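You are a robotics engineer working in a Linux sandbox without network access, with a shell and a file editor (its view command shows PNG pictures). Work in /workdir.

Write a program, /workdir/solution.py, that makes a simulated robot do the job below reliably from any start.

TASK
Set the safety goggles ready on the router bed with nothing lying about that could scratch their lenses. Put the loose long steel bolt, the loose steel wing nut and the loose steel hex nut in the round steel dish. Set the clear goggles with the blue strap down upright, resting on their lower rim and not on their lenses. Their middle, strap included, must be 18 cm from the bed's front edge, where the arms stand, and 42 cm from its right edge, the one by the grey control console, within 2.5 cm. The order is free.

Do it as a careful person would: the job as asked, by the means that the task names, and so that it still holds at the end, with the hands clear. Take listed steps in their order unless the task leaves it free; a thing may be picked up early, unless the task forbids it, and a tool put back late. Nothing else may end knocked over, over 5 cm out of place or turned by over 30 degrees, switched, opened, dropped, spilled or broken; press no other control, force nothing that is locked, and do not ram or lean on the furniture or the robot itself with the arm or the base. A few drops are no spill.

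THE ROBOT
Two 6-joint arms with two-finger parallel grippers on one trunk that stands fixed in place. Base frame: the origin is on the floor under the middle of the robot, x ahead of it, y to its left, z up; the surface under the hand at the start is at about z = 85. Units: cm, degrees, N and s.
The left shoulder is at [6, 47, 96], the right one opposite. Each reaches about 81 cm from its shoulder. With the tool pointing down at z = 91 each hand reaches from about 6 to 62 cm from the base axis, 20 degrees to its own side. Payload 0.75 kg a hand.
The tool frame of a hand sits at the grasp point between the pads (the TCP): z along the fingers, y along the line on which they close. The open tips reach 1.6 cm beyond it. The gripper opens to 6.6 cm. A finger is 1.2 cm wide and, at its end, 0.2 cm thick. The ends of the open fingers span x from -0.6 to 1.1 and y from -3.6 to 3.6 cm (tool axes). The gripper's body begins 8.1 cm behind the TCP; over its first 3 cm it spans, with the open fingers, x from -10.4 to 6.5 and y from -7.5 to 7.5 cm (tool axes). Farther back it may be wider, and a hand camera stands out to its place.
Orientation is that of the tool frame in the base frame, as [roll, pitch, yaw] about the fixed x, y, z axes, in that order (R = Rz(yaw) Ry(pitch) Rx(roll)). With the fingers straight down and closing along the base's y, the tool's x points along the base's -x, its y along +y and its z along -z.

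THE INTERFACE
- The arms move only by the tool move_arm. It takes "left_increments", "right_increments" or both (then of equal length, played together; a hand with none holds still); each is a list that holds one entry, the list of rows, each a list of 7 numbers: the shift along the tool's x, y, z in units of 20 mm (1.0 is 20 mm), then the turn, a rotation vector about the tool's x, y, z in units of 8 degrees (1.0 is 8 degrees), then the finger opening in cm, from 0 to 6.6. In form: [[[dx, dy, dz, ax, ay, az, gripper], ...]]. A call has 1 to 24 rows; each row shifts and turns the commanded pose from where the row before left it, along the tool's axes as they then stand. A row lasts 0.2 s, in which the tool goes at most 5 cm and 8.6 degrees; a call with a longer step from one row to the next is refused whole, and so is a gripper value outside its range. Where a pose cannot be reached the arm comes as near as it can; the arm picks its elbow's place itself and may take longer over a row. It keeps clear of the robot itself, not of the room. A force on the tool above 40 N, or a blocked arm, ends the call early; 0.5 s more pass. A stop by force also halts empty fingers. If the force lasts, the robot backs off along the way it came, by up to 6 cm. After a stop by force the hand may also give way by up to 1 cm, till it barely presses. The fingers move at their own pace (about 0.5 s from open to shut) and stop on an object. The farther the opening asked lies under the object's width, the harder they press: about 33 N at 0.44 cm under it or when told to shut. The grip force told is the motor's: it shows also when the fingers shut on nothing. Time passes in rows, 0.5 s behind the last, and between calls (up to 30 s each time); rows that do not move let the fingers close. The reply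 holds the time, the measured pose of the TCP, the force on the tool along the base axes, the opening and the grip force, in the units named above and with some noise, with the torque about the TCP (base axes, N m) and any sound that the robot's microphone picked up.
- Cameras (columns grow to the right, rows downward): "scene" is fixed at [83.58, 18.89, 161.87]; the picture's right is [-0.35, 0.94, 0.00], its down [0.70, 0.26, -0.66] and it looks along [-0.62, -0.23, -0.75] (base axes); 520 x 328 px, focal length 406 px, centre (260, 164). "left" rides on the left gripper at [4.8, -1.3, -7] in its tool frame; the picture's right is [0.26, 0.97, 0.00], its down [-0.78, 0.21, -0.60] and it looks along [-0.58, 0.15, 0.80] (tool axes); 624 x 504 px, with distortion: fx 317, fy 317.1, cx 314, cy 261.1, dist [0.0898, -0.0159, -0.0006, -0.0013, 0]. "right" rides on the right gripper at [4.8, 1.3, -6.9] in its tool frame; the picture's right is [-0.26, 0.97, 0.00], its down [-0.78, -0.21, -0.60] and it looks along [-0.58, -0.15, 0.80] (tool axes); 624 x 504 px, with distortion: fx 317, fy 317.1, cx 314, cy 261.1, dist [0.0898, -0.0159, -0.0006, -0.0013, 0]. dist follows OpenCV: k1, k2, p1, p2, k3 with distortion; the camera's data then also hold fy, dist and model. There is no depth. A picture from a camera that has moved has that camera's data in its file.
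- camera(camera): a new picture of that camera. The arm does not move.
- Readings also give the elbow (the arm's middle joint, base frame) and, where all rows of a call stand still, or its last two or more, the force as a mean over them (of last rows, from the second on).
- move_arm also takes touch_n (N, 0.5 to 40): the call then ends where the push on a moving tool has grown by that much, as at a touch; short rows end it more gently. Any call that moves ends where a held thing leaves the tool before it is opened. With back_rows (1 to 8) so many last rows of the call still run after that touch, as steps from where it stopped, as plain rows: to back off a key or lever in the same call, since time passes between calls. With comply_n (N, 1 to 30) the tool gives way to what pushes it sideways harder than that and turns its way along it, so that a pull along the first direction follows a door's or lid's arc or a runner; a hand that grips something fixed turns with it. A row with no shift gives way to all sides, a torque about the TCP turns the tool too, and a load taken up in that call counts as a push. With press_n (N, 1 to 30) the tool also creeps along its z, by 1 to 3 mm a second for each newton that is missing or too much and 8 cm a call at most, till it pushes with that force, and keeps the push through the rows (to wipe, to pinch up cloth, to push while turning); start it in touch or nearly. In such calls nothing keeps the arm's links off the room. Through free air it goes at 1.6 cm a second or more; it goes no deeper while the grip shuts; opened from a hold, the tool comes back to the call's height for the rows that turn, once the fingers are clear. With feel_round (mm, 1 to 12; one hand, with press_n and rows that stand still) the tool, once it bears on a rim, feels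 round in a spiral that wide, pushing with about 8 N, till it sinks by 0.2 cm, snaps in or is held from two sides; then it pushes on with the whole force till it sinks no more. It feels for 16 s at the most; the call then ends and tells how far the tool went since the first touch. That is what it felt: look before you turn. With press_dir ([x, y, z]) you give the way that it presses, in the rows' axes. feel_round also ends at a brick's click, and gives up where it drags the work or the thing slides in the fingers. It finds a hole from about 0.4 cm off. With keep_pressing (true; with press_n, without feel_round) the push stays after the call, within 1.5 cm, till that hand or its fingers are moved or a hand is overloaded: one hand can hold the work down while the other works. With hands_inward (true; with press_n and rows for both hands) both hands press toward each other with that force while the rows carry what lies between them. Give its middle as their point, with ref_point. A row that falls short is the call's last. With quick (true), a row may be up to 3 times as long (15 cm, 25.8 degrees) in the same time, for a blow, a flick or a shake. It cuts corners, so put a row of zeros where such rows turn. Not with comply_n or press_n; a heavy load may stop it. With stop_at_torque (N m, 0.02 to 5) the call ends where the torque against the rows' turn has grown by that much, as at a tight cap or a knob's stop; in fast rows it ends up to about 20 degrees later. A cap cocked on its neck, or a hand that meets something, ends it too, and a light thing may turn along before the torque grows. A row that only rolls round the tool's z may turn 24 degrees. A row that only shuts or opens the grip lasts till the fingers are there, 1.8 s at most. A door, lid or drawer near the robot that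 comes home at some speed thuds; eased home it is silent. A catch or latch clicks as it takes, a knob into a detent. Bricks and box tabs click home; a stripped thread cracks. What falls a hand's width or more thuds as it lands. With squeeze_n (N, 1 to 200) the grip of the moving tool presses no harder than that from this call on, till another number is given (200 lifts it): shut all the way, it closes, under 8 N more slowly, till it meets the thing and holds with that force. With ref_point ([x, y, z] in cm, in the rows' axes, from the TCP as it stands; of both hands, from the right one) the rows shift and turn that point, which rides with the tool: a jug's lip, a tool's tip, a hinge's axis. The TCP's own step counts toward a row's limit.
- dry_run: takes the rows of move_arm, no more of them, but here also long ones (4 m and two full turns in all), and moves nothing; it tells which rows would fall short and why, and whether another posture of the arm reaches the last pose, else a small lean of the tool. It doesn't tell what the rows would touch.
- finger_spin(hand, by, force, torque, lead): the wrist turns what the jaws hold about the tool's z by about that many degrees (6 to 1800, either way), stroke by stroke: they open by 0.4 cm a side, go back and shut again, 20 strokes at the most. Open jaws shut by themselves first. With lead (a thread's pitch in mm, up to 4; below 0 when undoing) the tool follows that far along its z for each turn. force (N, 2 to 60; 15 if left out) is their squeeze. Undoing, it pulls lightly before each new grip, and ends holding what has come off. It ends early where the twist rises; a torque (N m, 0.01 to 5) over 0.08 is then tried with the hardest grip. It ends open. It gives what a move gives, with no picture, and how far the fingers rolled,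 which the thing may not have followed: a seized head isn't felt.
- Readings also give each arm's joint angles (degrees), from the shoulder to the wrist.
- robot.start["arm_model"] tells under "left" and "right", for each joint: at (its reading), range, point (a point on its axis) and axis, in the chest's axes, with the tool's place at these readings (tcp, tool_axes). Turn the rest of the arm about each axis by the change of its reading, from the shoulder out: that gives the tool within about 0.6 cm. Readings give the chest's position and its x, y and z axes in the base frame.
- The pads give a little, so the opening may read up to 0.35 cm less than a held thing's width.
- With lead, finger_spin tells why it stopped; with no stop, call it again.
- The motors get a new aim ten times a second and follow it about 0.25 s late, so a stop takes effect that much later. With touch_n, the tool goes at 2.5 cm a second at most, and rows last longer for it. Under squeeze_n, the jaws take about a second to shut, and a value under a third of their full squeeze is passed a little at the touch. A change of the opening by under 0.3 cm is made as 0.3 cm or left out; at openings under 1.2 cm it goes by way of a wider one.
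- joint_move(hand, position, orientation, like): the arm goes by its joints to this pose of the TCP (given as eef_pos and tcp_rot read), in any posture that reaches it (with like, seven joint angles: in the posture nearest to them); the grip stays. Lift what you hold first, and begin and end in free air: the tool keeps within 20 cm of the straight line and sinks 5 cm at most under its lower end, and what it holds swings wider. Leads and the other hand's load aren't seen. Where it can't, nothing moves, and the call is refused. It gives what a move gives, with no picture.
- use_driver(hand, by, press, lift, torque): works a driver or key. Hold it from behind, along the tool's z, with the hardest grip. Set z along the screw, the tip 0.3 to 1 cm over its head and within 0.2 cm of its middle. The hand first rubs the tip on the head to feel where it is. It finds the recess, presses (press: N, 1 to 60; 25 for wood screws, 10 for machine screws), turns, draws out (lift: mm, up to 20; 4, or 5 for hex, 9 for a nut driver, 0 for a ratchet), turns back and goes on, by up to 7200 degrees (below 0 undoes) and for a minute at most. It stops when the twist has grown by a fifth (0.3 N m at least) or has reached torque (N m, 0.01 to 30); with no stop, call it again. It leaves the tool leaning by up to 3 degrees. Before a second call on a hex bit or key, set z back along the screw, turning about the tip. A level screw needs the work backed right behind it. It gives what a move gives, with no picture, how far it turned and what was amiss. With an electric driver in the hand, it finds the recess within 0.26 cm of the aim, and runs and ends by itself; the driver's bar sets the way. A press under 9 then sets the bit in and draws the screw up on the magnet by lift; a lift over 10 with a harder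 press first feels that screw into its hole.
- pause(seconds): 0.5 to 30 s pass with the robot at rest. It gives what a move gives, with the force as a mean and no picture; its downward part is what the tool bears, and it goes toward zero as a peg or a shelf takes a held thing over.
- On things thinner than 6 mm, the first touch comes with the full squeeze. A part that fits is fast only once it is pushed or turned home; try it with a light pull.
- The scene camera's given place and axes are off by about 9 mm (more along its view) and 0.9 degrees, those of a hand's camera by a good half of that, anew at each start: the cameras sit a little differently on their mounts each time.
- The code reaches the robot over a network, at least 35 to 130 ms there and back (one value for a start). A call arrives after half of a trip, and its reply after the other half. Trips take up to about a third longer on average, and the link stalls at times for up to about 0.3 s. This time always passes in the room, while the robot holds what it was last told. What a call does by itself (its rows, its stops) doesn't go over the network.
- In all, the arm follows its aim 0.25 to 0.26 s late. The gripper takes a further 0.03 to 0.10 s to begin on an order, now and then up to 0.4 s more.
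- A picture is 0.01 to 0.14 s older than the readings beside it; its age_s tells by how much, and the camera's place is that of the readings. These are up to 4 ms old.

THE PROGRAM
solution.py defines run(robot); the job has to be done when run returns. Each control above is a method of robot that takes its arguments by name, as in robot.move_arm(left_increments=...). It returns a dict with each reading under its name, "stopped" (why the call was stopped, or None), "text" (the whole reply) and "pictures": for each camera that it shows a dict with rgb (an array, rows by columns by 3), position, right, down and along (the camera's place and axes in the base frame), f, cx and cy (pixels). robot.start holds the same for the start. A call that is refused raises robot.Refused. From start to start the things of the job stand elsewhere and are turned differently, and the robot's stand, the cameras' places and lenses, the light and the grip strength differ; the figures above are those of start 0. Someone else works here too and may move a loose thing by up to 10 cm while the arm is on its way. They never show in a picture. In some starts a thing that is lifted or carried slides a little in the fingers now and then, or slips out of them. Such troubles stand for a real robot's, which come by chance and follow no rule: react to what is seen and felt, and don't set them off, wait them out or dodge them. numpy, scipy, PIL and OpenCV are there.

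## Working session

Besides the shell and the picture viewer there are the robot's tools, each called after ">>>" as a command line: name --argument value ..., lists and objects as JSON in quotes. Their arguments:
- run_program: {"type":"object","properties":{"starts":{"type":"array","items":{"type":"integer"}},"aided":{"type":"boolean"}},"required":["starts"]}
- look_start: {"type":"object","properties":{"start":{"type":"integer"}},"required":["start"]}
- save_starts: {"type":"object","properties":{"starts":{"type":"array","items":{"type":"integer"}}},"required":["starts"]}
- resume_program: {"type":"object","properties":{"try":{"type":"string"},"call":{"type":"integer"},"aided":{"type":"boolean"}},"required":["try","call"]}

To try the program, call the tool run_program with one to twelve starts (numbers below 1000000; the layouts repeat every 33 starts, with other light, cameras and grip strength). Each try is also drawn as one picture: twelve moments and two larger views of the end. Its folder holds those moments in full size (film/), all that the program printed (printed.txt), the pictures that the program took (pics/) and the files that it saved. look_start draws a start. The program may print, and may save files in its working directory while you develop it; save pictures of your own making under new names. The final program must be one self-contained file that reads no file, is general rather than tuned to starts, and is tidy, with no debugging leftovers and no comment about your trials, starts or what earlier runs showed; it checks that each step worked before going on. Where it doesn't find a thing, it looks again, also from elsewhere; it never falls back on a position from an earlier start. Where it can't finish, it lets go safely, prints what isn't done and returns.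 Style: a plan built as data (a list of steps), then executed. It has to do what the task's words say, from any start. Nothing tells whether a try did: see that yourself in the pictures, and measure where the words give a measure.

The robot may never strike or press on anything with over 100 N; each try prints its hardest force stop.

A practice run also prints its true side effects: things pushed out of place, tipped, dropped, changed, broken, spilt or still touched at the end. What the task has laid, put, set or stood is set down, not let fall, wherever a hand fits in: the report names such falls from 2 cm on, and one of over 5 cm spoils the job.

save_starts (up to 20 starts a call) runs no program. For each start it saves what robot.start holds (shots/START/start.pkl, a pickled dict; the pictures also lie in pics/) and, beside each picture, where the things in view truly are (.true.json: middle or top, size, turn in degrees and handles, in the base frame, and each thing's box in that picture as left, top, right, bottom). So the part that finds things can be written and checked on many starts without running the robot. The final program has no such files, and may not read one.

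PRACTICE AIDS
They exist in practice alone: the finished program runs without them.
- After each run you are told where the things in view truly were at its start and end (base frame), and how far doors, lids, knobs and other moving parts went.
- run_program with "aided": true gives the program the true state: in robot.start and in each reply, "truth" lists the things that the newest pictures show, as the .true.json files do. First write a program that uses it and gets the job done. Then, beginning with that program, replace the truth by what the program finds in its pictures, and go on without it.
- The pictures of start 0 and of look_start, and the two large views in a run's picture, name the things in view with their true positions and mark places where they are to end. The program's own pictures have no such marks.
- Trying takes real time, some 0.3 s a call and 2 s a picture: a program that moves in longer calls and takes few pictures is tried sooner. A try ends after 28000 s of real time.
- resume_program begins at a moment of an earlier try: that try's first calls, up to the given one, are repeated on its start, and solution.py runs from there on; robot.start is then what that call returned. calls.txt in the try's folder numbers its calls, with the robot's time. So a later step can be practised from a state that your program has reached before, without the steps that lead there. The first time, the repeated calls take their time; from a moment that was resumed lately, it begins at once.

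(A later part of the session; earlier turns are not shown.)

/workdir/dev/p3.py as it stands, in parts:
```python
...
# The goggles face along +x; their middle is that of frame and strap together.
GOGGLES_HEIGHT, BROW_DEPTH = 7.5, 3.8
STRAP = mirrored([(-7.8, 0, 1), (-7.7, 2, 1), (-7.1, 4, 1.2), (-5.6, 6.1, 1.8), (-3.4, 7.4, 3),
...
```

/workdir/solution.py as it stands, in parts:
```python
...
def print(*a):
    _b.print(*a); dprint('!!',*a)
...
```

>>> run_program --starts '[4,7]' --aided true

```text
start 4: the program ran to its end; ended at 363 s after 252 calls; force stops 0; side effects: none; picture: runs/016_start4/film.png
truly, at the start (base frame, cm): bolt middle [35.3, 23.6, 85.9], turned -11.0 degrees; steel parts dish middle [36.8, 9.0, 87.1], turned -58.0 degrees; wing nut middle [53.7, 4.2, 86.0], turned 95.0 degrees; nut middle [45.6, 34.0, 85.4], turned 143.0 degrees; safety goggles middle [37.0, -13.0, 88.7], turned 0.0 degrees; router bed front strip top [34.8, 1.0, 85.0], turned -90.0 degrees; wing nut middle [55.9, 17.1, 87.6], turned -90.0 degrees; locating pin middle [51.0, -12.5, 87.6], turned -90.0 degrees; hold-down clamp middle [56.1, 17.1, 86.0], turned 91.0 degrees; clamp bolt middle [55.9, 17.1, 86.3], turned -90.0 degrees; locating pin middle [54.0, -12.5, 87.6], turned -90.0 degrees; tool setter pad middle [52.0, -19.0, 86.8], slid to -0.0 (shut 0.0, open 0.3); tool setter middle [52.0, -19.0, 85.8], turned -90.0 degrees; pin block middle [55.5, -12.5, 86.0], turned -90.0 degrees; locating pin middle [57.0, -12.5, 87.6], turned -90.0 degrees; engraving router bit middle [53.8, -25.5, 87.3], turned -90.0 degrees
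truly, at the end (base frame, cm): bolt middle [38.4, 10.0, 87.3], turned -37.0 degrees; steel parts dish middle [36.7, 9.0, 87.1], turned -57.0 degrees; wing nut middle [33.7, 8.8, 87.4], turned 91.0 degrees; nut middle [36.8, 6.0, 86.8], turned 141.0 degrees; safety goggles middle [39.7, -29.9, 88.7], turned 4.0 degrees; router bed front strip top [34.8, 1.0, 85.0], turned -90.0 degrees; down jog key middle [51.6, -50.8, 90.3], slid to -0.0 (shut 0.0, open 0.3); program dial middle [53.5, -56.5, 90.9], turned to 180.0 degrees (shut 0.0, open 180.0); power switch middle [53.5, -65.5, 90.9], turned to 0.0 degrees (shut 0.0, open 90.0); forward jog key middle [52.0, -45.3, 90.3], slid to -0.0 (shut 0.0, open 0.3); right jog key middle [54.5, -48.0, 90.3], slid to -0.0 (shut 0.0, open 0.3); up jog key middle [57.2, -50.8, 90.3], slid to -0.0 (shut 0.0, open 0.3); left jog key middle [54.5, -42.6, 90.3], slid to -0.0 (shut 0.0, open 0.3); back jog key middle [57.0, -45.3, 90.3], slid to -0.0 (shut 0.0, open 0.3); pause key middle [60.8, -57.2, 90.3], slid to -0.0 (shut 0.0, open 0.3); home key middle [59.9, -45.3, 90.3], slid to -0.0 (shut 0.0, open 0.3)
truly, parts that move: tool setter pad slides from 0 (shut) to 3 (open) mm: -0 at the start, -0 to -0 on the way, -0 at the end; power switch turns from 0 (shut) to 90 (open) degrees: 0 at the start, 0 to 0 on the way, 0 at the end; emergency stop button slides from 0 (shut) to 8 (open) mm: 0 at the start, 0 to 0 on the way, 0 at the end; pause key slides from 0 (shut) to 3 (open) mm: -0 at the start, -0 to -0 on the way, -0 at the end; up jog key slides from 0 (shut) to 3 (open) mm: -0 at the start, -0 to -0 on the way, -0 at the end; right jog key slides from 0 (shut) to 3 (open) mm: -0 at the start, -0 to -0 on the way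, -0 at the end; start key slides from 0 (shut) to 3 (open) mm: -0 at the start, -0 to -0 on the way, -0 at the end; forward jog key slides from 0 (shut) to 3 (open) mm: -0 at the start, -0 to -0 on the way, -0 at the end
calibrated on 891 matches, to 0.34 px
all done

start 7: the program ran to its end; ended at 354 s after 244 calls; force stops 0; side effects: none; picture: runs/016_start7/film.png
truly, at the start (base frame, cm): bolt middle [43.5, 29.4, 85.9], turned 150.0 degrees; steel parts dish middle [29.9, 8.4, 87.1], turned -60.0 degrees; wing nut middle [48.9, 9.3, 86.0], turned -20.0 degrees; nut middle [35.5, 29.2, 85.4], turned 69.0 degrees; safety goggles middle [33.7, -11.3, 88.7], turned 180.0 degrees; router bed front strip top [34.8, 1.0, 85.0], turned -90.0 degrees; locating pin middle [51.0, -12.5, 87.6], turned -90.0 degrees; wing nut middle [55.9, 17.1, 87.6], turned -90.0 degrees; locating pin middle [54.0, -12.5, 87.6], turned -90.0 degrees; hold-down clamp middle [56.1, 17.1, 86.0], turned 91.0 degrees; tool setter pad middle [52.0, -19.0, 86.8], slid to -0.0 (shut 0.0, open 0.3); clamp bolt middle [55.9, 17.1, 86.3], turned -90.0 degrees; tool setter middle [52.0, -19.0, 85.8], turned -90.0 degrees; pin block middle [55.5, -12.5, 86.0], turned -90.0 degrees; locating pin middle [57.0, -12.5, 87.6], turned -90.0 degrees; engraving router bit middle [53.8, -25.5, 87.3], turned -90.0 degrees
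truly, at the end (base frame, cm): bolt middle [32.1, 10.3, 87.3], turned 136.0 degrees; steel parts dish middle [29.9, 8.4, 87.1], turned -60.0 degrees; wing nut middle [30.1, 6.3, 86.9], turned -34.0 degrees; nut middle [27.0, 8.3, 86.8], turned 89.0 degrees; safety goggles middle [40.1, -29.9, 88.7], turned -178.0 degrees; router bed front strip top [34.8, 1.0, 85.0], turned -90.0 degrees; down jog key middle [51.6, -50.8, 90.3], slid to -0.0 (shut 0.0, open 0.3); program dial middle [53.5, -56.5, 90.9], turned to 180.0 degrees (shut 0.0, open 180.0); forward jog key middle [52.0, -45.3, 90.3], slid to -0.0 (shut 0.0, open 0.3); power switch middle [53.5, -65.5, 90.9], turned to 0.0 degrees (shut 0.0, open 90.0); right jog key middle [54.5, -48.0, 90.3], slid to -0.0 (shut 0.0, open 0.3); up jog key middle [57.2, -50.8, 90.3], slid to -0.0 (shut 0.0, open 0.3); back jog key middle [57.0, -45.3, 90.3], slid to -0.0 (shut 0.0, open 0.3); pause key middle [60.8, -57.2, 90.3], slid to -0.0 (shut 0.0, open 0.3); home key middle [59.9, -45.3, 90.3], slid to -0.0 (shut 0.0, open 0.3); emergency stop button middle [62.2, -65.5, 92.0], slid to 0.0 (shut 0.0, open 0.8)
truly, parts that move: tool setter pad slides from 0 (shut) to 3 (open) mm: -0 at the start, -0 to -0 on the way, -0 at the end; emergency stop button slides from 0 (shut) to 8 (open) mm: 0 at the start, 0 to 0 on the way, 0 at the end; down jog key slides from 0 (shut) to 3 (open) mm: -0 at the start, -0 to -0 on the way, -0 at the end; pause key slides from 0 (shut) to 3 (open) mm: -0 at the start, -0 to -0 on the way, -0 at the end; up jog key slides from 0 (shut) to 3 (open) mm: -0 at the start, -0 to -0 on the way, -0 at the end; right jog key slides from 0 (shut) to 3 (open) mm: -0 at the start, -0 to -0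 on the way, -0 at the end; forward jog key slides from 0 (shut) to 3 (open) mm: -0 at the start, -0 to -0 on the way, -0 at the end; power switch turns from 0 (shut) to 90 (open) degrees: 0 at the start, 0 to 0 on the way, 0 at the end
calibrated on 1222 matches, to 0.26 px
all done
```

```bash
cd /workdir/runs; for d in 016_start4 016_start7; do echo == $d; grep -E "grasp|seen" $d/dbg.txt | cut -c1-130 | head -6; done
cd ../dev; cat > final.sh <<'EOF'
cd /workdir/dev; cat p1.py p2.py p3.py p4.py p5.py | grep -v '# DBG' > ../solution.py; python3 -m py_compile ../solution.py
EOF
sh final.sh; cd ..; wc solution.py; python3 -m pyflakes solution.py 2>&1 | head; python3 - <<'EOF'
import ast,re,collections
s=open('/workdir/solution.py').read()
w=collections.Counter(re.findall(r'[A-Za-z_]\w*',s));t=ast.parse(s)
d=set()
for n in ast.walk(t):
    if isinstance(n,(ast.FunctionDef,ast.ClassDef)): d.add(n.name)
    elif isinstance(n,ast.alias): d.add(n.asname or n.name)
    elif isinstance(n,ast.Name) and isinstance(n.ctx,ast.Store): d.add(n.id)
    elif isinstance(n,ast.Attribute) and isinstance(n.ctx,ast.Store): d.add(n.attr)
    elif isinstance(n,ast.arg): d.add(n.arg)
print([x for x in d if w[x]<2]); print(re.findall(r'truth|open\(|pickle|DBG',s))
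print([m.start() for m in re.finditer(r'\n{4,}',s)], [s[m.start()-3:m.start()] for m in re.finditer(r'# -----',s)])
EOF
```

```text
== 016_start4
42 seen [('bolt', [34.6, 23.8], 0.9), ('wing nut', [53.1, 4.5], 0.77), ('hex nut', [44.8, 34.2], 0.84), ('dish', [36.1, 9.1], 0.96
42 grasp wing nut right across 90 lean 32 off -33 uneven -10 room 2.0
76 seen [('wing nut', [26.2, -5.0], 0.84)]
76 grasp wing nut left across 90 lean 7 off 0 uneven 0 room 0.8
110 seen [('wing nut', [33.1, 8.9], 0.98), ('dish', [36.1, 9.1], 0.95)]
110 grasp bolt left across 90 lean 0 off -0 uneven 0 room 3.5
== 016_start7
42 seen [('bolt', [43.1, 29.5], 0.9), ('wing nut', [48.5, 9.4], 0.75), ('hex nut', [35.1, 29.4], 0.88), ('dish', [29.5, 8.5], 0.96
42 grasp wing nut right across 0 lean 36 off -3 uneven -9 room 1.5
72 seen [('wing nut', [39.2, 4.5], 0.86)]
72 grasp wing nut left across 90 lean 0 off -10 uneven 0 room 0.6
106 seen [('wing nut', [29.4, 5.9], 0.98), ('dish', [29.5, 8.5], 0.95)]
106 grasp bolt left across 90 lean 0 off -0 uneven 0 room 5.3
 1418  7648 64873 solution.py
python3.13: No module named pyflakes
['BROW_DEPTH', 'run']
[]
[] ['\n\n\n', '\n\n\n', '\n\n\n', '\n\n\n', '\n\n\n', '\n\n\n', '\n\n\n', '\n\n\n']
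```

```bash
cd /workdir/dev; sed -i 's/^GOGGLES_HEIGHT, BROW_DEPTH = 7.5, 3.8/GOGGLES_HEIGHT = 7.5/' p3.py; sh final.sh; md5sum ../solution.py; tail -5 ../solution.py; ls ../runs | sed 's/.*start//' | sort -n | uniq | tr '\n' ' '
```

```text
a883f06593faf5676ad3e2e28f7de61a  ../solution.py
        job.park()
    except job.mishaps as mishap:
        print(f"while parking: {mishap}")
    undone = [step.title for step in PLAN if not step.is_done(job, *step.arguments)]
    print("not done: " + "; ".join(undone) if undone else "all done")
0 1 2 3 4 5 6 7 8 9 10 11 12 13 14 15 16 17 18 19 20 21 22 23 24 25 26 27 28 29 30 31 32 
```

>>> run_program --starts '[100,103,106,109,112,115,118,121,124,127,130]'

```text
start 100: the program ran to its end; ended at 309 s after 221 calls; force stops 0; side effects: none; picture: runs/017_start100/film.png
truly, at the start (base frame, cm): bolt middle [41.8, 32.4, 85.9], turned -86.0 degrees; steel parts dish middle [40.6, 10.8, 87.1], turned -105.0 degrees; wing nut middle [52.6, 14.7, 86.0], turned -43.0 degrees; nut middle [43.3, 23.9, 85.4], turned 41.0 degrees; safety goggles middle [37.0, -8.0, 88.7], turned 0.0 degrees; router bed front strip top [34.8, 6.0, 85.0], turned -90.0 degrees; locating pin middle [51.0, -7.5, 87.6], turned -90.0 degrees; locating pin middle [54.0, -7.5, 87.6], turned -90.0 degrees; tool setter pad middle [52.0, -14.0, 86.8], slid to -0.0 (shut 0.0, open 0.3); tool setter middle [52.0, -14.0, 85.8], turned -90.0 degrees; pin block middle [55.5, -7.5, 86.0], turned -90.0 degrees; locating pin middle [57.0, -7.5, 87.6], turned -90.0 degrees; wing nut middle [55.9, 22.1, 87.6], turned -90.0 degrees; engraving router bit middle [53.8, -20.5, 87.3], turned -90.0 degrees; hold-down clamp middle [56.1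, 22.1, 86.0], turned 91.0 degrees; clamp bolt middle [55.9, 22.1, 86.3], turned -90.0 degrees
truly, at the end (base frame, cm): bolt middle [41.8, 11.5, 87.3], turned -95.0 degrees; steel parts dish middle [40.6, 10.8, 87.1], turned -105.0 degrees; wing nut middle [38.1, 9.3, 87.4], turned -58.0 degrees; nut middle [39.1, 13.3, 86.8], turned 40.0 degrees; safety goggles middle [39.9, -24.9, 88.7], turned 2.0 degrees; router bed front strip top [34.8, 6.0, 85.0], turned -90.0 degrees; power switch middle [53.5, -60.5, 90.9], turned to 0.0 degrees (shut 0.0, open 90.0); program dial middle [53.5, -51.5, 90.9], turned to 180.0 degrees (shut 0.0, open 180.0); down jog key middle [51.6, -45.8, 90.3], slid to -0.0 (shut 0.0, open 0.3); forward jog key middle [52.0, -40.3, 90.3], slid to -0.0 (shut 0.0, open 0.3); up jog key middle [57.2, -45.8, 90.3], slid to -0.0 (shut 0.0, open 0.3); pause key middle [60.8, -52.2, 90.3], slid to -0.0 (shut 0.0, open 0.3); emergency stop button middle [62.2, -60.5, 92.0], slid to 0.0 (shut 0.0, open 0.8); left jog key middle [54.5, -37.6, 90.3], slid to -0.0 (shut 0.0, open 0.3); start key middle [64.0, -52.2, 90.3], slid to -0.0 (shut 0.0, open 0.3); collet spanner middle [57.3, -29.8, 85.2], turned 0.0 degrees
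truly, parts that move: tool setter pad slides from 0 (shut) to 3 (open) mm: -0 at the start, -0 to -0 on the way, -0 at the end; emergency stop button slides from 0 (shut) to 8 (open) mm: 0 at the start, 0 to 0 on the way, 0 at the end; pause key slides from 0 (shut) to 3 (open) mm: -0 at the start, -0 to -0 on the way, -0 at the end; start key slides from 0 (shut) to 3 (open) mm: -0 at the start, -0 to -0 on the way, -0 at the end; up jog key slides from 0 (shut) to 3 (open) mm: -0 at the start, -0 to -0 on the way, -0 at the end; right jog key slides from 0 (shut) to 3 (open) mm: -0 at the start, -0 to -0 on the way, -0 at the end; forward jog key slides from 0 (shut) to 3 (open) mm: -0 at the start, -0 to -0 on the way, -0 at the end; power switch turns from 0 (shut) to 90 (open) degrees: 0 at the start, 0 to 0 on the way, 0 at the end
calibrated on 1077 matches, to 0.33 px
all done

start 103: the program ran to its end; ended at 307 s after 214 calls; force stops 0; side effects: none; picture: runs/017_start103/film.png
truly, at the start (base frame, cm): bolt middle [35.3, 23.6, 85.9], turned -11.0 degrees; steel parts dish middle [36.8, 9.0, 87.1], turned -58.0 degrees; wing nut middle [53.7, 4.2, 86.0], turned 95.0 degrees; nut middle [45.6, 34.0, 85.4], turned 143.0 degrees; safety goggles middle [37.0, -13.0, 88.7], turned 0.0 degrees; router bed front strip top [34.8, 1.0, 85.0], turned -90.0 degrees; locating pin middle [51.0, -12.5, 87.6], turned -90.0 degrees; locating pin middle [54.0, -12.5, 87.6], turned -90.0 degrees; tool setter pad middle [52.0, -19.0, 86.8], slid to -0.0 (shut 0.0, open 0.3); tool setter middle [52.0, -19.0, 85.8], turned -90.0 degrees; pin block middle [55.5, -12.5, 86.0], turned -90.0 degrees; locating pin middle [57.0, -12.5,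 87.6], turned -90.0 degrees; wing nut middle [55.9, 17.1, 87.6], turned -90.0 degrees; hold-down clamp middle [56.1, 17.1, 86.0], turned 91.0 degrees; clamp bolt middle [55.9, 17.1, 86.3], turned -90.0 degrees; engraving router bit middle [53.8, -25.5, 87.3], turned -90.0 degrees
truly, at the end (base frame, cm): bolt middle [35.5, 8.7, 87.3], turned -41.0 degrees; steel parts dish middle [36.8, 9.0, 87.1], turned -58.0 degrees; wing nut middle [39.8, 8.9, 87.4], turned 114.0 degrees; nut middle [36.8, 12.0, 86.8], turned 100.0 degrees; safety goggles middle [39.9, -29.8, 88.7], turned 1.0 degrees; router bed front strip top [34.8, 1.0, 85.0], turned -90.0 degrees; down jog key middle [51.6, -50.8, 90.3], slid to -0.0 (shut 0.0, open 0.3); program dial middle [53.5, -56.5, 90.9], turned to 180.0 degrees (shut 0.0, open 180.0); forward jog key middle [52.0, -45.3, 90.3], slid to -0.0 (shut 0.0, open 0.3); power switch middle [53.5, -65.5, 90.9], turned to 0.0 degrees (shut 0.0, open 90.0); right jog key middle [54.5, -48.0, 90.3], slid to -0.0 (shut 0.0, open 0.3); up jog key middle [57.2, -50.8, 90.3], slid to -0.0 (shut 0.0, open 0.3); left jog key middle [54.5, -42.6, 90.3], slid to -0.0 (shut 0.0, open 0.3); back jog key middle [57.0, -45.3, 90.3], slid to -0.0 (shut 0.0, open 0.3); pause key middle [60.8, -57.2, 90.3], slid to -0.0 (shut 0.0, open 0.3); home key middle [59.9, -45.3, 90.3], slid to -0.0 (shut 0.0, open 0.3)
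truly, parts that move: tool setter pad slides from 0 (shut) to 3 (open) mm: -0 at the start, -0 to -0 on the way, -0 at the end; program dial turns from 0 (shut) to 180 (open) degrees: 180 at the start, 180 to 180 on the way, 180 at the end; emergency stop button slides from 0 (shut) to 8 (open) mm: 0 at the start, 0 to 0 on the way, 0 at the end; down jog key slides from 0 (shut) to 3 (open) mm: -0 at the start, -0 to -0 on the way, -0 at the end; pause key slides from 0 (shut) to 3 (open) mm: -0 at the start, -0 to -0 on the way, -0 at the end; up jog key slides from 0 (shut) to 3 (open) mm: -0 at the start, -0 to -0 on the way, -0 at the end; right jog key slides from 0 (shut) to 3 (open) mm: -0 at the start, -0 to -0 on the way, -0 at the end; start key slides from 0 (shut) to 3 (open) mm: -0 at the start, -0 to -0 on the way, -0 at the end
calibrated on 1119 matches, to 0.34 px
all done

start 106: the program ran to its end; ended at 312 s after 216 calls; force stops 0; side effects: none; picture: runs/017_start106/film.png
truly, at the start (base frame, cm): bolt middle [43.5, 29.4, 85.9], turned 150.0 degrees; steel parts dish middle [29.9, 8.4, 87.1], turned -60.0 degrees; wing nut middle [48.9, 9.3, 86.0], turned -20.0 degrees; nut middle [35.5, 29.2, 85.4], turned 69.0 degrees; safety goggles middle [33.7, -11.3, 88.7], turned 180.0 degrees; router bed front strip top [34.8, 1.0, 85.0], turned -90.0 degrees; wing nut middle [55.9, 17.1, 87.6], turned -90.0 degrees; hold-down clamp middle [56.1, 17.1, 86.0], turned 91.0 degrees; locating pin middle [51.0, -12.5, 87.6], turned -90.0 degrees; clamp bolt middle [55.9, 17.1, 86.3], turned -90.0 degrees; locating pin middle [54.0, -12.5, 87.6], turned -90.0 degrees; tool setter pad middle [52.0, -19.0, 86.8], slid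 to -0.0 (shut 0.0, open 0.3); tool setter middle [52.0, -19.0, 85.8], turned -90.0 degrees; pin block middle [55.5, -12.5, 86.0], turned -90.0 degrees; locating pin middle [57.0, -12.5, 87.6], turned -90.0 degrees; engraving router bit middle [53.8, -25.5, 87.3], turned -90.0 degrees
truly, at the end (base frame, cm): bolt middle [31.1, 10.2, 87.3], turned 118.0 degrees; steel parts dish middle [29.9, 8.4, 87.1], turned -60.0 degrees; wing nut middle [28.5, 5.7, 87.4], turned -41.0 degrees; nut middle [27.3, 9.8, 86.8], turned -16.0 degrees; safety goggles middle [39.8, -29.9, 88.7], turned 178.0 degrees; router bed front strip top [34.8, 1.0, 85.0], turned -90.0 degrees; down jog key middle [51.6, -50.8, 90.3], slid to -0.0 (shut 0.0, open 0.3); program dial middle [53.5, -56.5, 90.9], turned to 180.0 degrees (shut 0.0, open 180.0); forward jog key middle [52.0, -45.3, 90.3], slid to -0.0 (shut 0.0, open 0.3); power switch middle [53.5, -65.5, 90.9], turned to 0.0 degrees (shut 0.0, open 90.0); right jog key middle [54.5, -48.0, 90.3], slid to -0.0 (shut 0.0, open 0.3); up jog key middle [57.2, -50.8, 90.3], slid to -0.0 (shut 0.0, open 0.3); left jog key middle [54.5, -42.6, 90.3], slid to -0.0 (shut 0.0, open 0.3); back jog key middle [57.0, -45.3, 90.3], slid to -0.0 (shut 0.0, open 0.3); pause key middle [60.8, -57.2, 90.3], slid to -0.0 (shut 0.0, open 0.3); home key middle [59.9, -45.3, 90.3], slid to -0.0 (shut 0.0, open 0.3)
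truly, parts that move: tool setter pad slides from 0 (shut) to 3 (open) mm: -0 at the start, -0 to -0 on the way, -0 at the end; power switch turns from 0 (shut) to 90 (open) degrees: 0 at the start, 0 to 0 on the way, 0 at the end; program dial turns from 0 (shut) to 180 (open) degrees: 180 at the start, 180 to 180 on the way, 180 at the end; emergency stop button slides from 0 (shut) to 8 (open) mm: 0 at the start, 0 to 0 on the way, 0 at the end; down jog key slides from 0 (shut) to 3 (open) mm: -0 at the start, -0 to -0 on the way, -0 at the end; pause key slides from 0 (shut) to 3 (open) mm: -0 at the start, -0 to -0 on the way, -0 at the end; up jog key slides from 0 (shut) to 3 (open) mm: -0 at the start, -0 to -0 on the way, -0 at the end; right jog key slides from 0 (shut) to 3 (open) mm: -0 at the start, -0 to -0 on the way, -0 at the end
calibrated on 894 matches, to 0.28 px
all done

start 109: the program ran to its end; ended at 301 s after 217 calls; force stops 0; side effects: none; picture: runs/017_start109/film.png
truly, at the start (base frame, cm): bolt middle [30.5, 27.7, 85.9], turned 114.0 degrees; steel parts dish middle [33.6, 5.6, 87.1], turned -168.0 degrees; wing nut middle [55.2, -3.0, 86.0], turned -102.0 degrees; nut middle [36.8, 27.1, 85.4], turned -46.0 degrees; safety goggles middle [37.0, -13.0, 88.7], turned 0.0 degrees; router bed front strip top [34.8, 1.0, 85.0], turned -90.0 degrees; wing nut middle [55.9, 17.1, 87.6], turned -90.0 degrees; hold-down clamp middle [56.1, 17.1, 86.0], turned 91.0 degrees; clamp bolt middle [55.9, 17.1, 86.3], turned -90.0 degrees; locating pin middle [51.0, -12.5, 87.6], turned -90.0 degrees; tool setter pad middle [52.0, -19.0, 86.8], slid to -0.0 (shut 0.0, open 0.3); locating pin middle [54.0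, -12.5, 87.6], turned -90.0 degrees; tool setter middle [52.0, -19.0, 85.8], turned -90.0 degrees; pin block middle [55.5, -12.5, 86.0], turned -90.0 degrees; locating pin middle [57.0, -12.5, 87.6], turned -90.0 degrees; engraving router bit middle [53.8, -25.5, 87.3], turned -90.0 degrees
truly, at the end (base frame, cm): bolt middle [30.6, 6.0, 87.3], turned 78.0 degrees; steel parts dish middle [33.6, 5.6, 87.1], turned -168.0 degrees; wing nut middle [36.2, 7.1, 87.4], turned -97.0 degrees; nut middle [35.1, 2.7, 86.8], turned -91.0 degrees; safety goggles middle [39.7, -29.9, 88.7], turned 4.0 degrees; router bed front strip top [34.8, 1.0, 85.0], turned -90.0 degrees; down jog key middle [51.6, -50.8, 90.3], slid to -0.0 (shut 0.0, open 0.3); program dial middle [53.5, -56.5, 90.9], turned to 180.0 degrees (shut 0.0, open 180.0); forward jog key middle [52.0, -45.3, 90.3], slid to -0.0 (shut 0.0, open 0.3); power switch middle [53.5, -65.5, 90.9], turned to 0.0 degrees (shut 0.0, open 90.0); right jog key middle [54.5, -48.0, 90.3], slid to -0.0 (shut 0.0, open 0.3); up jog key middle [57.2, -50.8, 90.3], slid to -0.0 (shut 0.0, open 0.3); left jog key middle [54.5, -42.6, 90.3], slid to -0.0 (shut 0.0, open 0.3); back jog key middle [57.0, -45.3, 90.3], slid to -0.0 (shut 0.0, open 0.3); pause key middle [60.8, -57.2, 90.3], slid to -0.0 (shut 0.0, open 0.3); home key middle [59.9, -45.3, 90.3], slid to -0.0 (shut 0.0, open 0.3)
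truly, parts that move: tool setter pad slides from 0 (shut) to 3 (open) mm: -0 at the start, -0 to -0 on the way, -0 at the end; emergency stop button slides from 0 (shut) to 8 (open) mm: 0 at the start, 0 to 0 on the way, 0 at the end; down jog key slides from 0 (shut) to 3 (open) mm: -0 at the start, -0 to -0 on the way, -0 at the end; pause key slides from 0 (shut) to 3 (open) mm: -0 at the start, -0 to -0 on the way, -0 at the end; up jog key slides from 0 (shut) to 3 (open) mm: -0 at the start, -0 to -0 on the way, -0 at the end; right jog key slides from 0 (shut) to 3 (open) mm: -0 at the start, -0 to -0 on the way, -0 at the end; start key slides from 0 (shut) to 3 (open) mm: -0 at the start, -0 to -0 on the way, -0 at the end; forward jog key slides from 0 (shut) to 3 (open) mm: -0 at the start, -0 to -0 on the way, -0 at the end
calibrated on 1242 matches, to 0.45 px
all done

start 112: the program ran to its end; ended at 322 s after 215 calls; force stops 0; side effects: none; picture: runs/017_start112/film.png
truly, at the start (base frame, cm): bolt middle [39.2, 18.0, 85.9], turned -138.0 degrees; steel parts dish middle [30.4, 4.8, 87.1], turned 95.0 degrees; wing nut middle [53.8, 8.5, 86.0], turned 171.0 degrees; nut middle [38.6, 34.9, 85.4], turned 17.0 degrees; safety goggles middle [37.0, -13.0, 88.7], turned 0.0 degrees; router bed front strip top [34.8, 1.0, 85.0], turned -90.0 degrees; wing nut middle [55.9, 17.1, 87.6], turned -90.0 degrees; hold-down clamp middle [56.1, 17.1, 86.0], turned 91.0 degrees; clamp bolt middle [55.9, 17.1, 86.3], turned -90.0 degrees; locating pin middle [51.0, -12.5, 87.6], turned -90.0 degrees; locating pin middle [54.0, -12.5, 87.6], turned -90.0 degrees; tool setter pad middle [52.0, -19.0, 86.8], slid to -0.0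 (shut 0.0, open 0.3); tool setter middle [52.0, -19.0, 85.8], turned -90.0 degrees; pin block middle [55.5, -12.5, 86.0], turned -90.0 degrees; locating pin middle [57.0, -12.5, 87.6], turned -90.0 degrees; engraving router bit middle [53.8, -25.5, 87.3], turned -90.0 degrees
truly, at the end (base frame, cm): bolt middle [29.8, 3.1, 87.3], turned -173.0 degrees; steel parts dish middle [30.4, 4.8, 87.1], turned 95.0 degrees; wing nut middle [32.1, 7.3, 87.4], turned 154.0 degrees; nut middle [27.8, 6.4, 86.8], turned 5.0 degrees; safety goggles middle [39.6, -30.1, 88.7], turned 3.0 degrees; router bed front strip top [34.8, 1.0, 85.0], turned -90.0 degrees; down jog key middle [51.6, -50.8, 90.3], slid to -0.0 (shut 0.0, open 0.3); program dial middle [53.5, -56.5, 90.9], turned to 180.0 degrees (shut 0.0, open 180.0); power switch middle [53.5, -65.5, 90.9], turned to 0.0 degrees (shut 0.0, open 90.0); forward jog key middle [52.0, -45.3, 90.3], slid to -0.0 (shut 0.0, open 0.3); right jog key middle [54.5, -48.0, 90.3], slid to -0.0 (shut 0.0, open 0.3); up jog key middle [57.2, -50.8, 90.3], slid to -0.0 (shut 0.0, open 0.3); back jog key middle [57.0, -45.3, 90.3], slid to -0.0 (shut 0.0, open 0.3); pause key middle [60.8, -57.2, 90.3], slid to -0.0 (shut 0.0, open 0.3); home key middle [59.9, -45.3, 90.3], slid to -0.0 (shut 0.0, open 0.3); emergency stop button middle [62.2, -65.5, 92.0], slid to 0.0 (shut 0.0, open 0.8)
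truly, parts that move: tool setter pad slides from 0 (shut) to 3 (open) mm: -0 at the start, -0 to -0 on the way, -0 at the end; down jog key slides from 0 (shut) to 3 (open) mm: -0 at the start, -0 to -0 on the way, -0 at the end; power switch turns from 0 (shut) to 90 (open) degrees: 0 at the start, 0 to 0 on the way, 0 at the end; program dial turns from 0 (shut) to 180 (open) degrees: 180 at the start, 180 to 180 on the way, 180 at the end; pause key slides from 0 (shut) to 3 (open) mm: -0 at the start, -0 to -0 on the way, -0 at the end; up jog key slides from 0 (shut) to 3 (open) mm: -0 at the start, -0 to -0 on the way, -0 at the end; right jog key slides from 0 (shut) to 3 (open) mm: -0 at the start, -0 to -0 on the way, -0 at the end; start key slides from 0 (shut) to 3 (open) mm: -0 at the start, -0 to -0 on the way, -0 at the end
calibrated on 1130 matches, to 0.36 px
all done

start 115: the program ran to its end; ended at 362 s after 249 calls; force stops 0; side effects: none; picture: runs/017_start115/film.png
truly, at the start (base frame, cm): bolt middle [40.8, 28.2, 85.9], turned -160.0 degrees; steel parts dish middle [33.7, 0.5, 87.1], turned 177.0 degrees; wing nut middle [54.9, -8.4, 86.0], turned 23.0 degrees; nut middle [46.5, 4.4, 85.4], turned -27.0 degrees; safety goggles middle [37.0, -18.0, 88.7], turned 0.0 degrees; router bed front strip top [34.8, -4.0, 85.0], turned -90.0 degrees; locating pin middle [51.0, -17.5, 87.6], turned -90.0 degrees; tool setter pad middle [52.0, -24.0, 86.8], slid to -0.0 (shut 0.0, open 0.3); locating pin middle [54.0, -17.5, 87.6], turned -90.0 degrees; tool setter middle [52.0, -24.0, 85.8], turned -90.0 degrees; pin block middle [55.5, -17.5, 86.0], turned -90.0 degrees; locating pin middle [57.0, -17.5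, 87.6], turned -90.0 degrees; engraving router bit middle [53.8, -30.5, 87.3], turned -90.0 degrees; bit rack middle [55.2, -30.5, 86.0], turned -90.0 degrees; locating pin middle [60.0, -17.5, 87.6], turned -90.0 degrees; ball-nose router bit middle [56.6, -30.5, 87.3], turned -90.0 degrees
truly, at the end (base frame, cm): bolt middle [33.0, -2.3, 87.3], turned 166.0 degrees; steel parts dish middle [33.7, 0.4, 87.1], turned 177.0 degrees; wing nut middle [32.3, 2.7, 87.0], turned 22.0 degrees; nut middle [36.6, 0.4, 86.8], turned -86.0 degrees; safety goggles middle [39.6, -34.8, 88.7], turned 4.0 degrees; router bed front strip top [34.8, -4.0, 85.0], turned -90.0 degrees; down jog key middle [51.6, -55.8, 90.3], slid to -0.0 (shut 0.0, open 0.3); forward jog key middle [52.0, -50.3, 90.3], slid to -0.0 (shut 0.0, open 0.3); program dial middle [53.5, -61.5, 90.9], turned to 180.0 degrees (shut 0.0, open 180.0); right jog key middle [54.5, -53.0, 90.3], slid to -0.0 (shut 0.0, open 0.3); left jog key middle [54.5, -47.6, 90.3], slid to -0.0 (shut 0.0, open 0.3); up jog key middle [57.2, -55.8, 90.3], slid to -0.0 (shut 0.0, open 0.3); back jog key middle [57.0, -50.3, 90.3], slid to -0.0 (shut 0.0, open 0.3); power switch middle [53.5, -70.5, 90.9], turned to 0.0 degrees (shut 0.0, open 90.0); home key middle [59.9, -50.3, 90.3], slid to -0.0 (shut 0.0, open 0.3); pause key middle [60.8, -62.2, 90.3], slid to -0.0 (shut 0.0, open 0.3)
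truly, parts that move: tool setter pad slides from 0 (shut) to 3 (open) mm: -0 at the start, -0 to -0 on the way, -0 at the end; down jog key slides from 0 (shut) to 3 (open) mm: -0 at the start, -0 to -0 on the way, -0 at the end; forward jog key slides from 0 (shut) to 3 (open) mm: -0 at the start, -0 to -0 on the way, -0 at the end; start key slides from 0 (shut) to 3 (open) mm: -0 at the start, -0 to -0 on the way, -0 at the end; back jog key slides from 0 (shut) to 3 (open) mm: -0 at the start, -0 to -0 on the way, -0 at the end; left jog key slides from 0 (shut) to 3 (open) mm: -0 at the start, -0 to -0 on the way, -0 at the end; home key slides from 0 (shut) to 3 (open) mm: -0 at the start, -0 to -0 on the way, -0 at the end; power switch turns from 0 (shut) to 90 (open) degrees: 0 at the start, 0 to 0 on the way, 0 at the end
calibrated on 1223 matches, to 0.36 px
put the wing nut in the dish: the last look did not show the wing nut in the expected place
all done

start 118: the program ran to its end; ended at 329 s after 238 calls; force stops 0; side effects: none; picture: runs/017_start118/film.png
truly, at the start (base frame, cm): bolt middle [36.9, 19.1, 85.9], turned -119.0 degrees; steel parts dish middle [34.1, 6.7, 87.1], turned 5.0 degrees; wing nut middle [53.2, 8.4, 86.0], turned -64.0 degrees; nut middle [30.8, 23.0, 85.4], turned 169.0 degrees; safety goggles middle [31.8, -19.6, 88.7], turned 0.0 degrees; router bed front strip top [34.8, 1.0, 85.0], turned -90.0 degrees; locating pin middle [51.0, -12.5, 87.6], turned -90.0 degrees; tool setter pad middle [52.0, -19.0, 86.8], slid to -0.0 (shut 0.0, open 0.3); locating pin middle [54.0, -12.5, 87.6], turned -90.0 degrees; tool setter middle [52.0, -19.0, 85.8], turned -90.0 degrees; wing nut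 middle [55.9, 17.1, 87.6], turned -90.0 degrees; hold-down clamp middle [56.1, 17.1, 86.0], turned 91.0 degrees; pin block middle [55.5, -12.5, 86.0], turned -90.0 degrees; locating pin middle [57.0, -12.5, 87.6], turned -90.0 degrees; clamp bolt middle [55.9, 17.1, 86.3], turned -90.0 degrees; engraving router bit middle [53.8, -25.5, 87.3], turned -90.0 degrees
truly, at the end (base frame, cm): bolt middle [36.8, 6.2, 87.3], turned -100.0 degrees; steel parts dish middle [34.1, 6.7, 87.1], turned 5.0 degrees; wing nut middle [31.7, 8.0, 87.4], turned -53.0 degrees; nut middle [32.4, 4.0, 86.8], turned 156.0 degrees; safety goggles middle [40.0, -30.0, 88.7], turned 3.0 degrees; router bed front strip top [34.8, 1.0, 85.0], turned -90.0 degrees; down jog key middle [51.6, -50.8, 90.3], slid to -0.0 (shut 0.0, open 0.3); program dial middle [53.5, -56.5, 90.9], turned to 180.0 degrees (shut 0.0, open 180.0); power switch middle [53.5, -65.5, 90.9], turned to 0.0 degrees (shut 0.0, open 90.0); right jog key middle [54.5, -48.0, 90.3], slid to -0.0 (shut 0.0, open 0.3); up jog key middle [57.2, -50.8, 90.3], slid to -0.0 (shut 0.0, open 0.3); back jog key middle [57.0, -45.3, 90.3], slid to -0.0 (shut 0.0, open 0.3); pause key middle [60.8, -57.2, 90.3], slid to -0.0 (shut 0.0, open 0.3); home key middle [59.9, -45.3, 90.3], slid to -0.0 (shut 0.0, open 0.3); emergency stop button middle [62.2, -65.5, 92.0], slid to 0.0 (shut 0.0, open 0.8); start key middle [64.0, -57.2, 90.3], slid to -0.0 (shut 0.0, open 0.3)
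truly, parts that move: tool setter pad slides from 0 (shut) to 3 (open) mm: -0 at the start, -0 to -0 on the way, -0 at the end; power switch turns from 0 (shut) to 90 (open) degrees: 0 at the start, 0 to 0 on the way, 0 at the end; program dial turns from 0 (shut) to 180 (open) degrees: 180 at the start, 180 to 180 on the way, 180 at the end; emergency stop button slides from 0 (shut) to 8 (open) mm: 0 at the start, 0 to 0 on the way, 0 at the end; down jog key slides from 0 (shut) to 3 (open) mm: -0 at the start, -0 to -0 on the way, -0 at the end; pause key slides from 0 (shut) to 3 (open) mm: -0 at the start, -0 to -0 on the way, -0 at the end; forward jog key slides from 0 (shut) to 3 (open) mm: -0 at the start, -0 to -0 on the way, -0 at the end; right jog key slides from 0 (shut) to 3 (open) mm: -0 at the start, -0 to -0 on the way, -0 at the end
calibrated on 1170 matches, to 0.28 px
put the wing nut in the dish: the last look did not show the wing nut in the expected place
all done

start 121: the program ran to its end; ended at 302 s after 217 calls; force stops 0; side effects: none; picture: runs/017_start121/film.png
truly, at the start (base frame, cm): bolt middle [24.4, 19.0, 85.9], turned 67.0 degrees; steel parts dish middle [38.3, 12.4, 87.1], turned 180.0 degrees; wing nut middle [52.8, 10.9, 86.0], turned -74.0 degrees; nut middle [37.2, 32.1, 85.4], turned -177.0 degrees; safety goggles middle [37.0, -13.0, 88.7], turned 0.0 degrees; router bed front strip top [34.8, 1.0, 85.0], turned -90.0 degrees; locating pin middle [51.0, -12.5, 87.6], turned -90.0 degrees; wing nut middle [55.9, 17.1, 87.6], turned -90.0 degrees; hold-down clamp middle [56.1, 17.1, 86.0], turned 91.0 degrees; locating pin middle [54.0, -12.5, 87.6], turned -90.0 degrees; tool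 setter pad middle [52.0, -19.0, 86.8], slid to -0.0 (shut 0.0, open 0.3); clamp bolt middle [55.9, 17.1, 86.3], turned -90.0 degrees; tool setter middle [52.0, -19.0, 85.8], turned -90.0 degrees; pin block middle [55.5, -12.5, 86.0], turned -90.0 degrees; locating pin middle [57.0, -12.5, 87.6], turned -90.0 degrees; engraving router bit middle [53.8, -25.5, 87.3], turned -90.0 degrees
truly, at the end (base frame, cm): bolt middle [40.2, 12.8, 87.3], turned 93.0 degrees; steel parts dish middle [38.3, 12.4, 87.1], turned 180.0 degrees; wing nut middle [35.6, 13.9, 87.4], turned -125.0 degrees; nut middle [36.8, 9.9, 86.8], turned 157.0 degrees; safety goggles middle [39.9, -30.0, 88.7], turned 2.0 degrees; router bed front strip top [34.8, 1.0, 85.0], turned -90.0 degrees; down jog key middle [51.6, -50.8, 90.3], slid to -0.0 (shut 0.0, open 0.3); program dial middle [53.5, -56.5, 90.9], turned to 180.0 degrees (shut 0.0, open 180.0); power switch middle [53.5, -65.5, 90.9], turned to 0.0 degrees (shut 0.0, open 90.0); forward jog key middle [52.0, -45.3, 90.3], slid to -0.0 (shut 0.0, open 0.3); right jog key middle [54.5, -48.0, 90.3], slid to -0.0 (shut 0.0, open 0.3); up jog key middle [57.2, -50.8, 90.3], slid to -0.0 (shut 0.0, open 0.3); back jog key middle [57.0, -45.3, 90.3], slid to -0.0 (shut 0.0, open 0.3); pause key middle [60.8, -57.2, 90.3], slid to -0.0 (shut 0.0, open 0.3); home key middle [59.9, -45.3, 90.3], slid to -0.0 (shut 0.0, open 0.3); emergency stop button middle [62.2, -65.5, 92.0], slid to 0.0 (shut 0.0, open 0.8)
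truly, parts that move: tool setter pad slides from 0 (shut) to 3 (open) mm: -0 at the start, -0 to -0 on the way, -0 at the end; program dial turns from 0 (shut) to 180 (open) degrees: 180 at the start, 180 to 180 on the way, 180 at the end; emergency stop button slides from 0 (shut) to 8 (open) mm: 0 at the start, 0 to 0 on the way, 0 at the end; pause key slides from 0 (shut) to 3 (open) mm: -0 at the start, -0 to -0 on the way, -0 at the end; up jog key slides from 0 (shut) to 3 (open) mm: -0 at the start, -0 to -0 on the way, -0 at the end; right jog key slides from 0 (shut) to 3 (open) mm: -0 at the start, -0 to -0 on the way, -0 at the end; start key slides from 0 (shut) to 3 (open) mm: -0 at the start, -0 to -0 on the way, -0 at the end; forward jog key slides from 0 (shut) to 3 (open) mm: -0 at the start, -0 to -0 on the way, -0 at the end
calibrated on 890 matches, to 0.35 px
all done

start 124: the program ran to its end; ended at 347 s after 241 calls; force stops 0; side effects: bolt was let fall 4 cm into its place; picture: runs/017_start124/film.png
truly, at the start (base frame, cm): bolt middle [25.5, 23.2, 85.9], turned -96.0 degrees; steel parts dish middle [32.1, 9.2, 87.1], turned -13.0 degrees; wing nut middle [51.9, 10.0, 86.0], turned -42.0 degrees; nut middle [43.4, 34.8, 85.4], turned -109.0 degrees; safety goggles middle [37.0, -13.0, 88.7], turned 0.0 degrees; router bed front strip top [34.8, 1.0, 85.0], turned -90.0 degrees; locating pin middle [51.0, -12.5, 87.6], turned -90.0 degrees; locating pin middle [54.0, -12.5, 87.6], turned -90.0 degrees; tool setter pad middle [52.0, -19.0, 86.8], slid to -0.0 (shut 0.0, open 0.3); tool setter middle [52.0, -19.0, 85.8], turned -90.0 degrees; pin block middle [55.5, -12.5, 86.0], turned -90.0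 degrees; locating pin middle [57.0, -12.5, 87.6], turned -90.0 degrees; wing nut middle [55.9, 17.1, 87.6], turned -90.0 degrees; hold-down clamp middle [56.1, 17.1, 86.0], turned 91.0 degrees; clamp bolt middle [55.9, 17.1, 86.3], turned -90.0 degrees; locating pin middle [60.0, -12.5, 87.6], turned -90.0 degrees
truly, at the end (base frame, cm): bolt middle [27.8, 10.0, 87.0], turned -117.0 degrees; steel parts dish middle [32.1, 9.2, 87.1], turned -13.0 degrees; wing nut middle [35.3, 9.4, 87.4], turned -55.0 degrees; nut middle [32.2, 6.2, 86.8], turned -145.0 degrees; safety goggles middle [39.9, -29.7, 88.7], turned 2.0 degrees; router bed front strip top [34.8, 1.0, 85.0], turned -90.0 degrees; down jog key middle [51.6, -50.8, 90.3], slid to -0.0 (shut 0.0, open 0.3); program dial middle [53.5, -56.5, 90.9], turned to 180.0 degrees (shut 0.0, open 180.0); forward jog key middle [52.0, -45.3, 90.3], slid to -0.0 (shut 0.0, open 0.3); power switch middle [53.5, -65.5, 90.9], turned to 0.0 degrees (shut 0.0, open 90.0); right jog key middle [54.5, -48.0, 90.3], slid to -0.0 (shut 0.0, open 0.3); up jog key middle [57.2, -50.8, 90.3], slid to -0.0 (shut 0.0, open 0.3); left jog key middle [54.5, -42.6, 90.3], slid to -0.0 (shut 0.0, open 0.3); back jog key middle [57.0, -45.3, 90.3], slid to -0.0 (shut 0.0, open 0.3); pause key middle [60.8, -57.2, 90.3], slid to -0.0 (shut 0.0, open 0.3); home key middle [59.9, -45.3, 90.3], slid to -0.0 (shut 0.0, open 0.3)
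truly, parts that move: tool setter pad slides from 0 (shut) to 3 (open) mm: -0 at the start, -0 to -0 on the way, -0 at the end; emergency stop button slides from 0 (shut) to 8 (open) mm: 0 at the start, 0 to 0 on the way, 0 at the end; pause key slides from 0 (shut) to 3 (open) mm: -0 at the start, -0 to -0 on the way, -0 at the end; up jog key slides from 0 (shut) to 3 (open) mm: -0 at the start, -0 to -0 on the way, -0 at the end; start key slides from 0 (shut) to 3 (open) mm: -0 at the start, -0 to -0 on the way, -0 at the end; forward jog key slides from 0 (shut) to 3 (open) mm: -0 at the start, -0 to -0 on the way, -0 at the end; back jog key slides from 0 (shut) to 3 (open) mm: -0 at the start, -0 to -0 on the way, -0 at the end; left jog key slides from 0 (shut) to 3 (open) mm: -0 at the start, -0 to -0 on the way, -0 at the end
calibrated on 1150 matches, to 0.29 px
put the bolt in the dish: the left arm stopped: stopped in row 5 (left hand): the held thing left the tool; the commanded pose is now the measured one
put the bolt in the dish: the left arm stopped: stopped in row 11 (left hand): the held thing left the tool; the commanded pose is now the measured one
all done

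start 127: the program ran to its end; ended at 309 s after 234 calls; force stops 0; side effects: none; picture: runs/017_start127/film.png
truly, at the start (base frame, cm): bolt middle [36.0, 34.2, 85.9], turned -113.0 degrees; steel parts dish middle [43.0, 12.0, 87.1], turned 176.0 degrees; wing nut middle [53.4, 3.8, 86.0], turned 82.0 degrees; nut middle [43.5, 37.8, 85.4], turned -97.0 degrees; safety goggles middle [42.0, -8.0, 88.7], turned 0.0 degrees; router bed front strip top [39.8, 6.0, 85.0], turned -90.0 degrees; locating pin middle [56.0, -7.5, 87.6], turned -90.0 degrees; tool setter pad middle [57.0, -14.0, 86.8], slid to -0.0 (shut 0.0, open 0.3); locating pin middle [59.0, -7.5, 87.6], turned -90.0 degrees; tool setter middle [57.0, -14.0, 85.8], turned -90.0 degrees; pin block middle [60.5, -7.5, 86.0], turned -90.0 degrees; locating pin middle [62.0, -7.5, 87.6], turned -90.0 degrees; engraving router bit middle [58.8, -20.5, 87.3], turned -90.0 degrees; bit rack middle [60.2, -20.5, 86.0], turned -90.0 degrees; locating pin middle [65.0, -7.5, 87.6], turned -90.0 degrees; ball-nose router bit middle [61.6, -20.5, 87.3], turned -90.0 degrees
truly, at the end (base frame, cm): bolt middle [41.4, 12.9, 87.3], turned -135.0 degrees; steel parts dish middle [43.0, 12.0, 87.1], turned 176.0 degrees; wing nut middle [45.6, 10.5, 87.4], turned 102.0 degrees; nut middle [43.3, 9.1, 86.8], turned -62.0 degrees; safety goggles middle [45.4, -24.8, 88.7], turned -3.0 degrees; router bed front strip top [39.8, 6.0, 85.0], turned -90.0 degrees; power switch middle [58.5, -60.5, 90.9], turned to 0.0 degrees (shut 0.0, open 90.0); program dial middle [58.5, -51.5, 90.9], turned to 180.0 degrees (shut 0.0, open 180.0); down jog key middle [56.6, -45.8, 90.3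], slid to -0.0 (shut 0.0, open 0.3); forward jog key middle [57.0, -40.3, 90.3], slid to -0.0 (shut 0.0, open 0.3); right jog key middle [59.5, -43.0, 90.3], slid to -0.0 (shut 0.0, open 0.3); up jog key middle [62.2, -45.8, 90.3], slid to -0.0 (shut 0.0, open 0.3); left jog key middle [59.5, -37.6, 90.3], slid to -0.0 (shut 0.0, open 0.3); back jog key middle [62.0, -40.3, 90.3], slid to -0.0 (shut 0.0, open 0.3); pause key middle [65.8, -52.2, 90.3], slid to -0.0 (shut 0.0, open 0.3); emergency stop button middle [67.2, -60.5, 92.0], slid to 0.0 (shut 0.0, open 0.8)
truly, parts that move: tool setter pad slides from 0 (shut) to 3 (open) mm: -0 at the start, -0 to -0 on the way, -0 at the end; power switch turns from 0 (shut) to 90 (open) degrees: 0 at the start, 0 to 0 on the way, 0 at the end; program dial turns from 0 (shut) to 180 (open) degrees: 180 at the start, 180 to 180 on the way, 180 at the end; emergency stop button slides from 0 (shut) to 8 (open) mm: 0 at the start, 0 to 0 on the way, 0 at the end; pause key slides from 0 (shut) to 3 (open) mm: -0 at the start, -0 to -0 on the way, -0 at the end; up jog key slides from 0 (shut) to 3 (open) mm: -0 at the start, -0 to -0 on the way, -0 at the end; right jog key slides from 0 (shut) to 3 (open) mm: -0 at the start, -0 to -0 on the way, -0 at the end; forward jog key slides from 0 (shut) to 3 (open) mm: -0 at the start, -0 to -0 on the way, -0 at the end
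calibrated on 902 matches, to 0.46 px
all done

start 130: the program ran to its end; ended at 325 s after 227 calls; force stops 0; side effects: none; picture: runs/017_start130/film.png
truly, at the start (base frame, cm): bolt middle [29.7, 24.9, 85.9], turned 78.0 degrees; steel parts dish middle [36.2, 10.4, 87.1], turned -91.0 degrees; wing nut middle [54.0, 11.6, 86.0], turned 145.0 degrees; nut middle [43.8, 25.0, 85.4], turned -6.0 degrees; safety goggles middle [37.0, -8.0, 88.7], turned 0.0 degrees; router bed front strip top [34.8, 6.0, 85.0], turned -90.0 degrees; locating pin middle [51.0, -7.5, 87.6], turned -90.0 degrees; wing nut middle [55.9, 22.1, 87.6], turned -90.0 degrees; tool setter pad middle [52.0, -14.0, 86.8], slid to -0.0 (shut 0.0, open 0.3); hold-down clamp middle [56.1, 22.1, 86.0], turned 91.0 degrees; tool setter middle [52.0, -14.0, 85.8], turned -90.0 degrees; clamp bolt middle [55.9, 22.1, 86.3], turned -90.0 degrees; locating pin middle [54.0, -7.5, 87.6], turned -90.0 degrees; engraving router bit middle [53.8, -20.5, 87.3], turned -90.0 degrees; pin block middle [55.5, -7.5, 86.0], turned -90.0 degrees; locating pin middle [57.0, -7.5, 87.6], turned -90.0 degrees
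truly, at the end (base frame, cm): bolt middle [38.1, 11.0, 87.3], turned 87.0 degrees; steel parts dish middle [36.2, 10.4, 87.1], turned -91.0 degrees; wing nut middle [33.6, 9.1, 87.4], turned 128.0 degrees; nut middle [34.7, 13.0, 86.8], turned 33.0 degrees; safety goggles middle [39.9, -24.8, 88.7], turned 3.0 degrees; router bed front strip top [34.8, 6.0, 85.0], turned -90.0 degrees; power switch middle [53.5, -60.5, 90.9], turned to 0.0 degrees (shut 0.0, open 90.0); program dial middle [53.5, -51.5, 90.9], turned to 180.0 degrees (shut 0.0, open 180.0); down jog key middle [51.6, -45.8, 90.3], slid to -0.0 (shut 0.0, open 0.3); right jog key middle [54.5, -43.0, 90.3], slid to -0.0 (shut 0.0, open 0.3); up jog key middle [57.2, -45.8, 90.3], slid to -0.0 (shut 0.0, open 0.3); pause key middle [60.8, -52.2, 90.3], slid to -0.0 (shut 0.0, open 0.3); emergency stop button middle [62.2, -60.5, 92.0], slid to 0.0 (shut 0.0, open 0.8); home key middle [59.9, -40.3, 90.3], slid to -0.0 (shut 0.0, open 0.3); start key middle [64.0, -52.2, 90.3], slid to -0.0 (shut 0.0, open 0.3); collet spanner middle [57.3, -29.8, 85.2], turned 0.0 degrees
truly, parts that move: tool setter pad slides from 0 (shut) to 3 (open) mm: -0 at the start, -0 to -0 on the way, -0 at the end; power switch turns from 0 (shut) to 90 (open) degrees: 0 at the start, 0 to 0 on the way, 0 at the end; program dial turns from 0 (shut) to 180 (open) degrees: 180 at the start, 180 to 180 on the way, 180 at the end; down jog key slides from 0 (shut) to 3 (open) mm: -0 at the start, -0 to -0 on the way, -0 at the end; emergency stop button slides from 0 (shut) to 8 (open) mm: 0 at the start, 0 to 0 on the way, 0 at the end; right jog key slides from 0 (shut) to 3 (open) mm: -0 at the start, -0 to -0 on the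 way, -0 at the end; forward jog key slides from 0 (shut) to 3 (open) mm: -0 at the start, -0 to -0 on the way, -0 at the end; up jog key slides from 0 (shut) to 3 (open) mm: -0 at the start, -0 to -0 on the way, -0 at the end
calibrated on 1298 matches, to 0.32 px
put the hex nut in the dish: the last look did not show the hex nut in the expected place
all done
```

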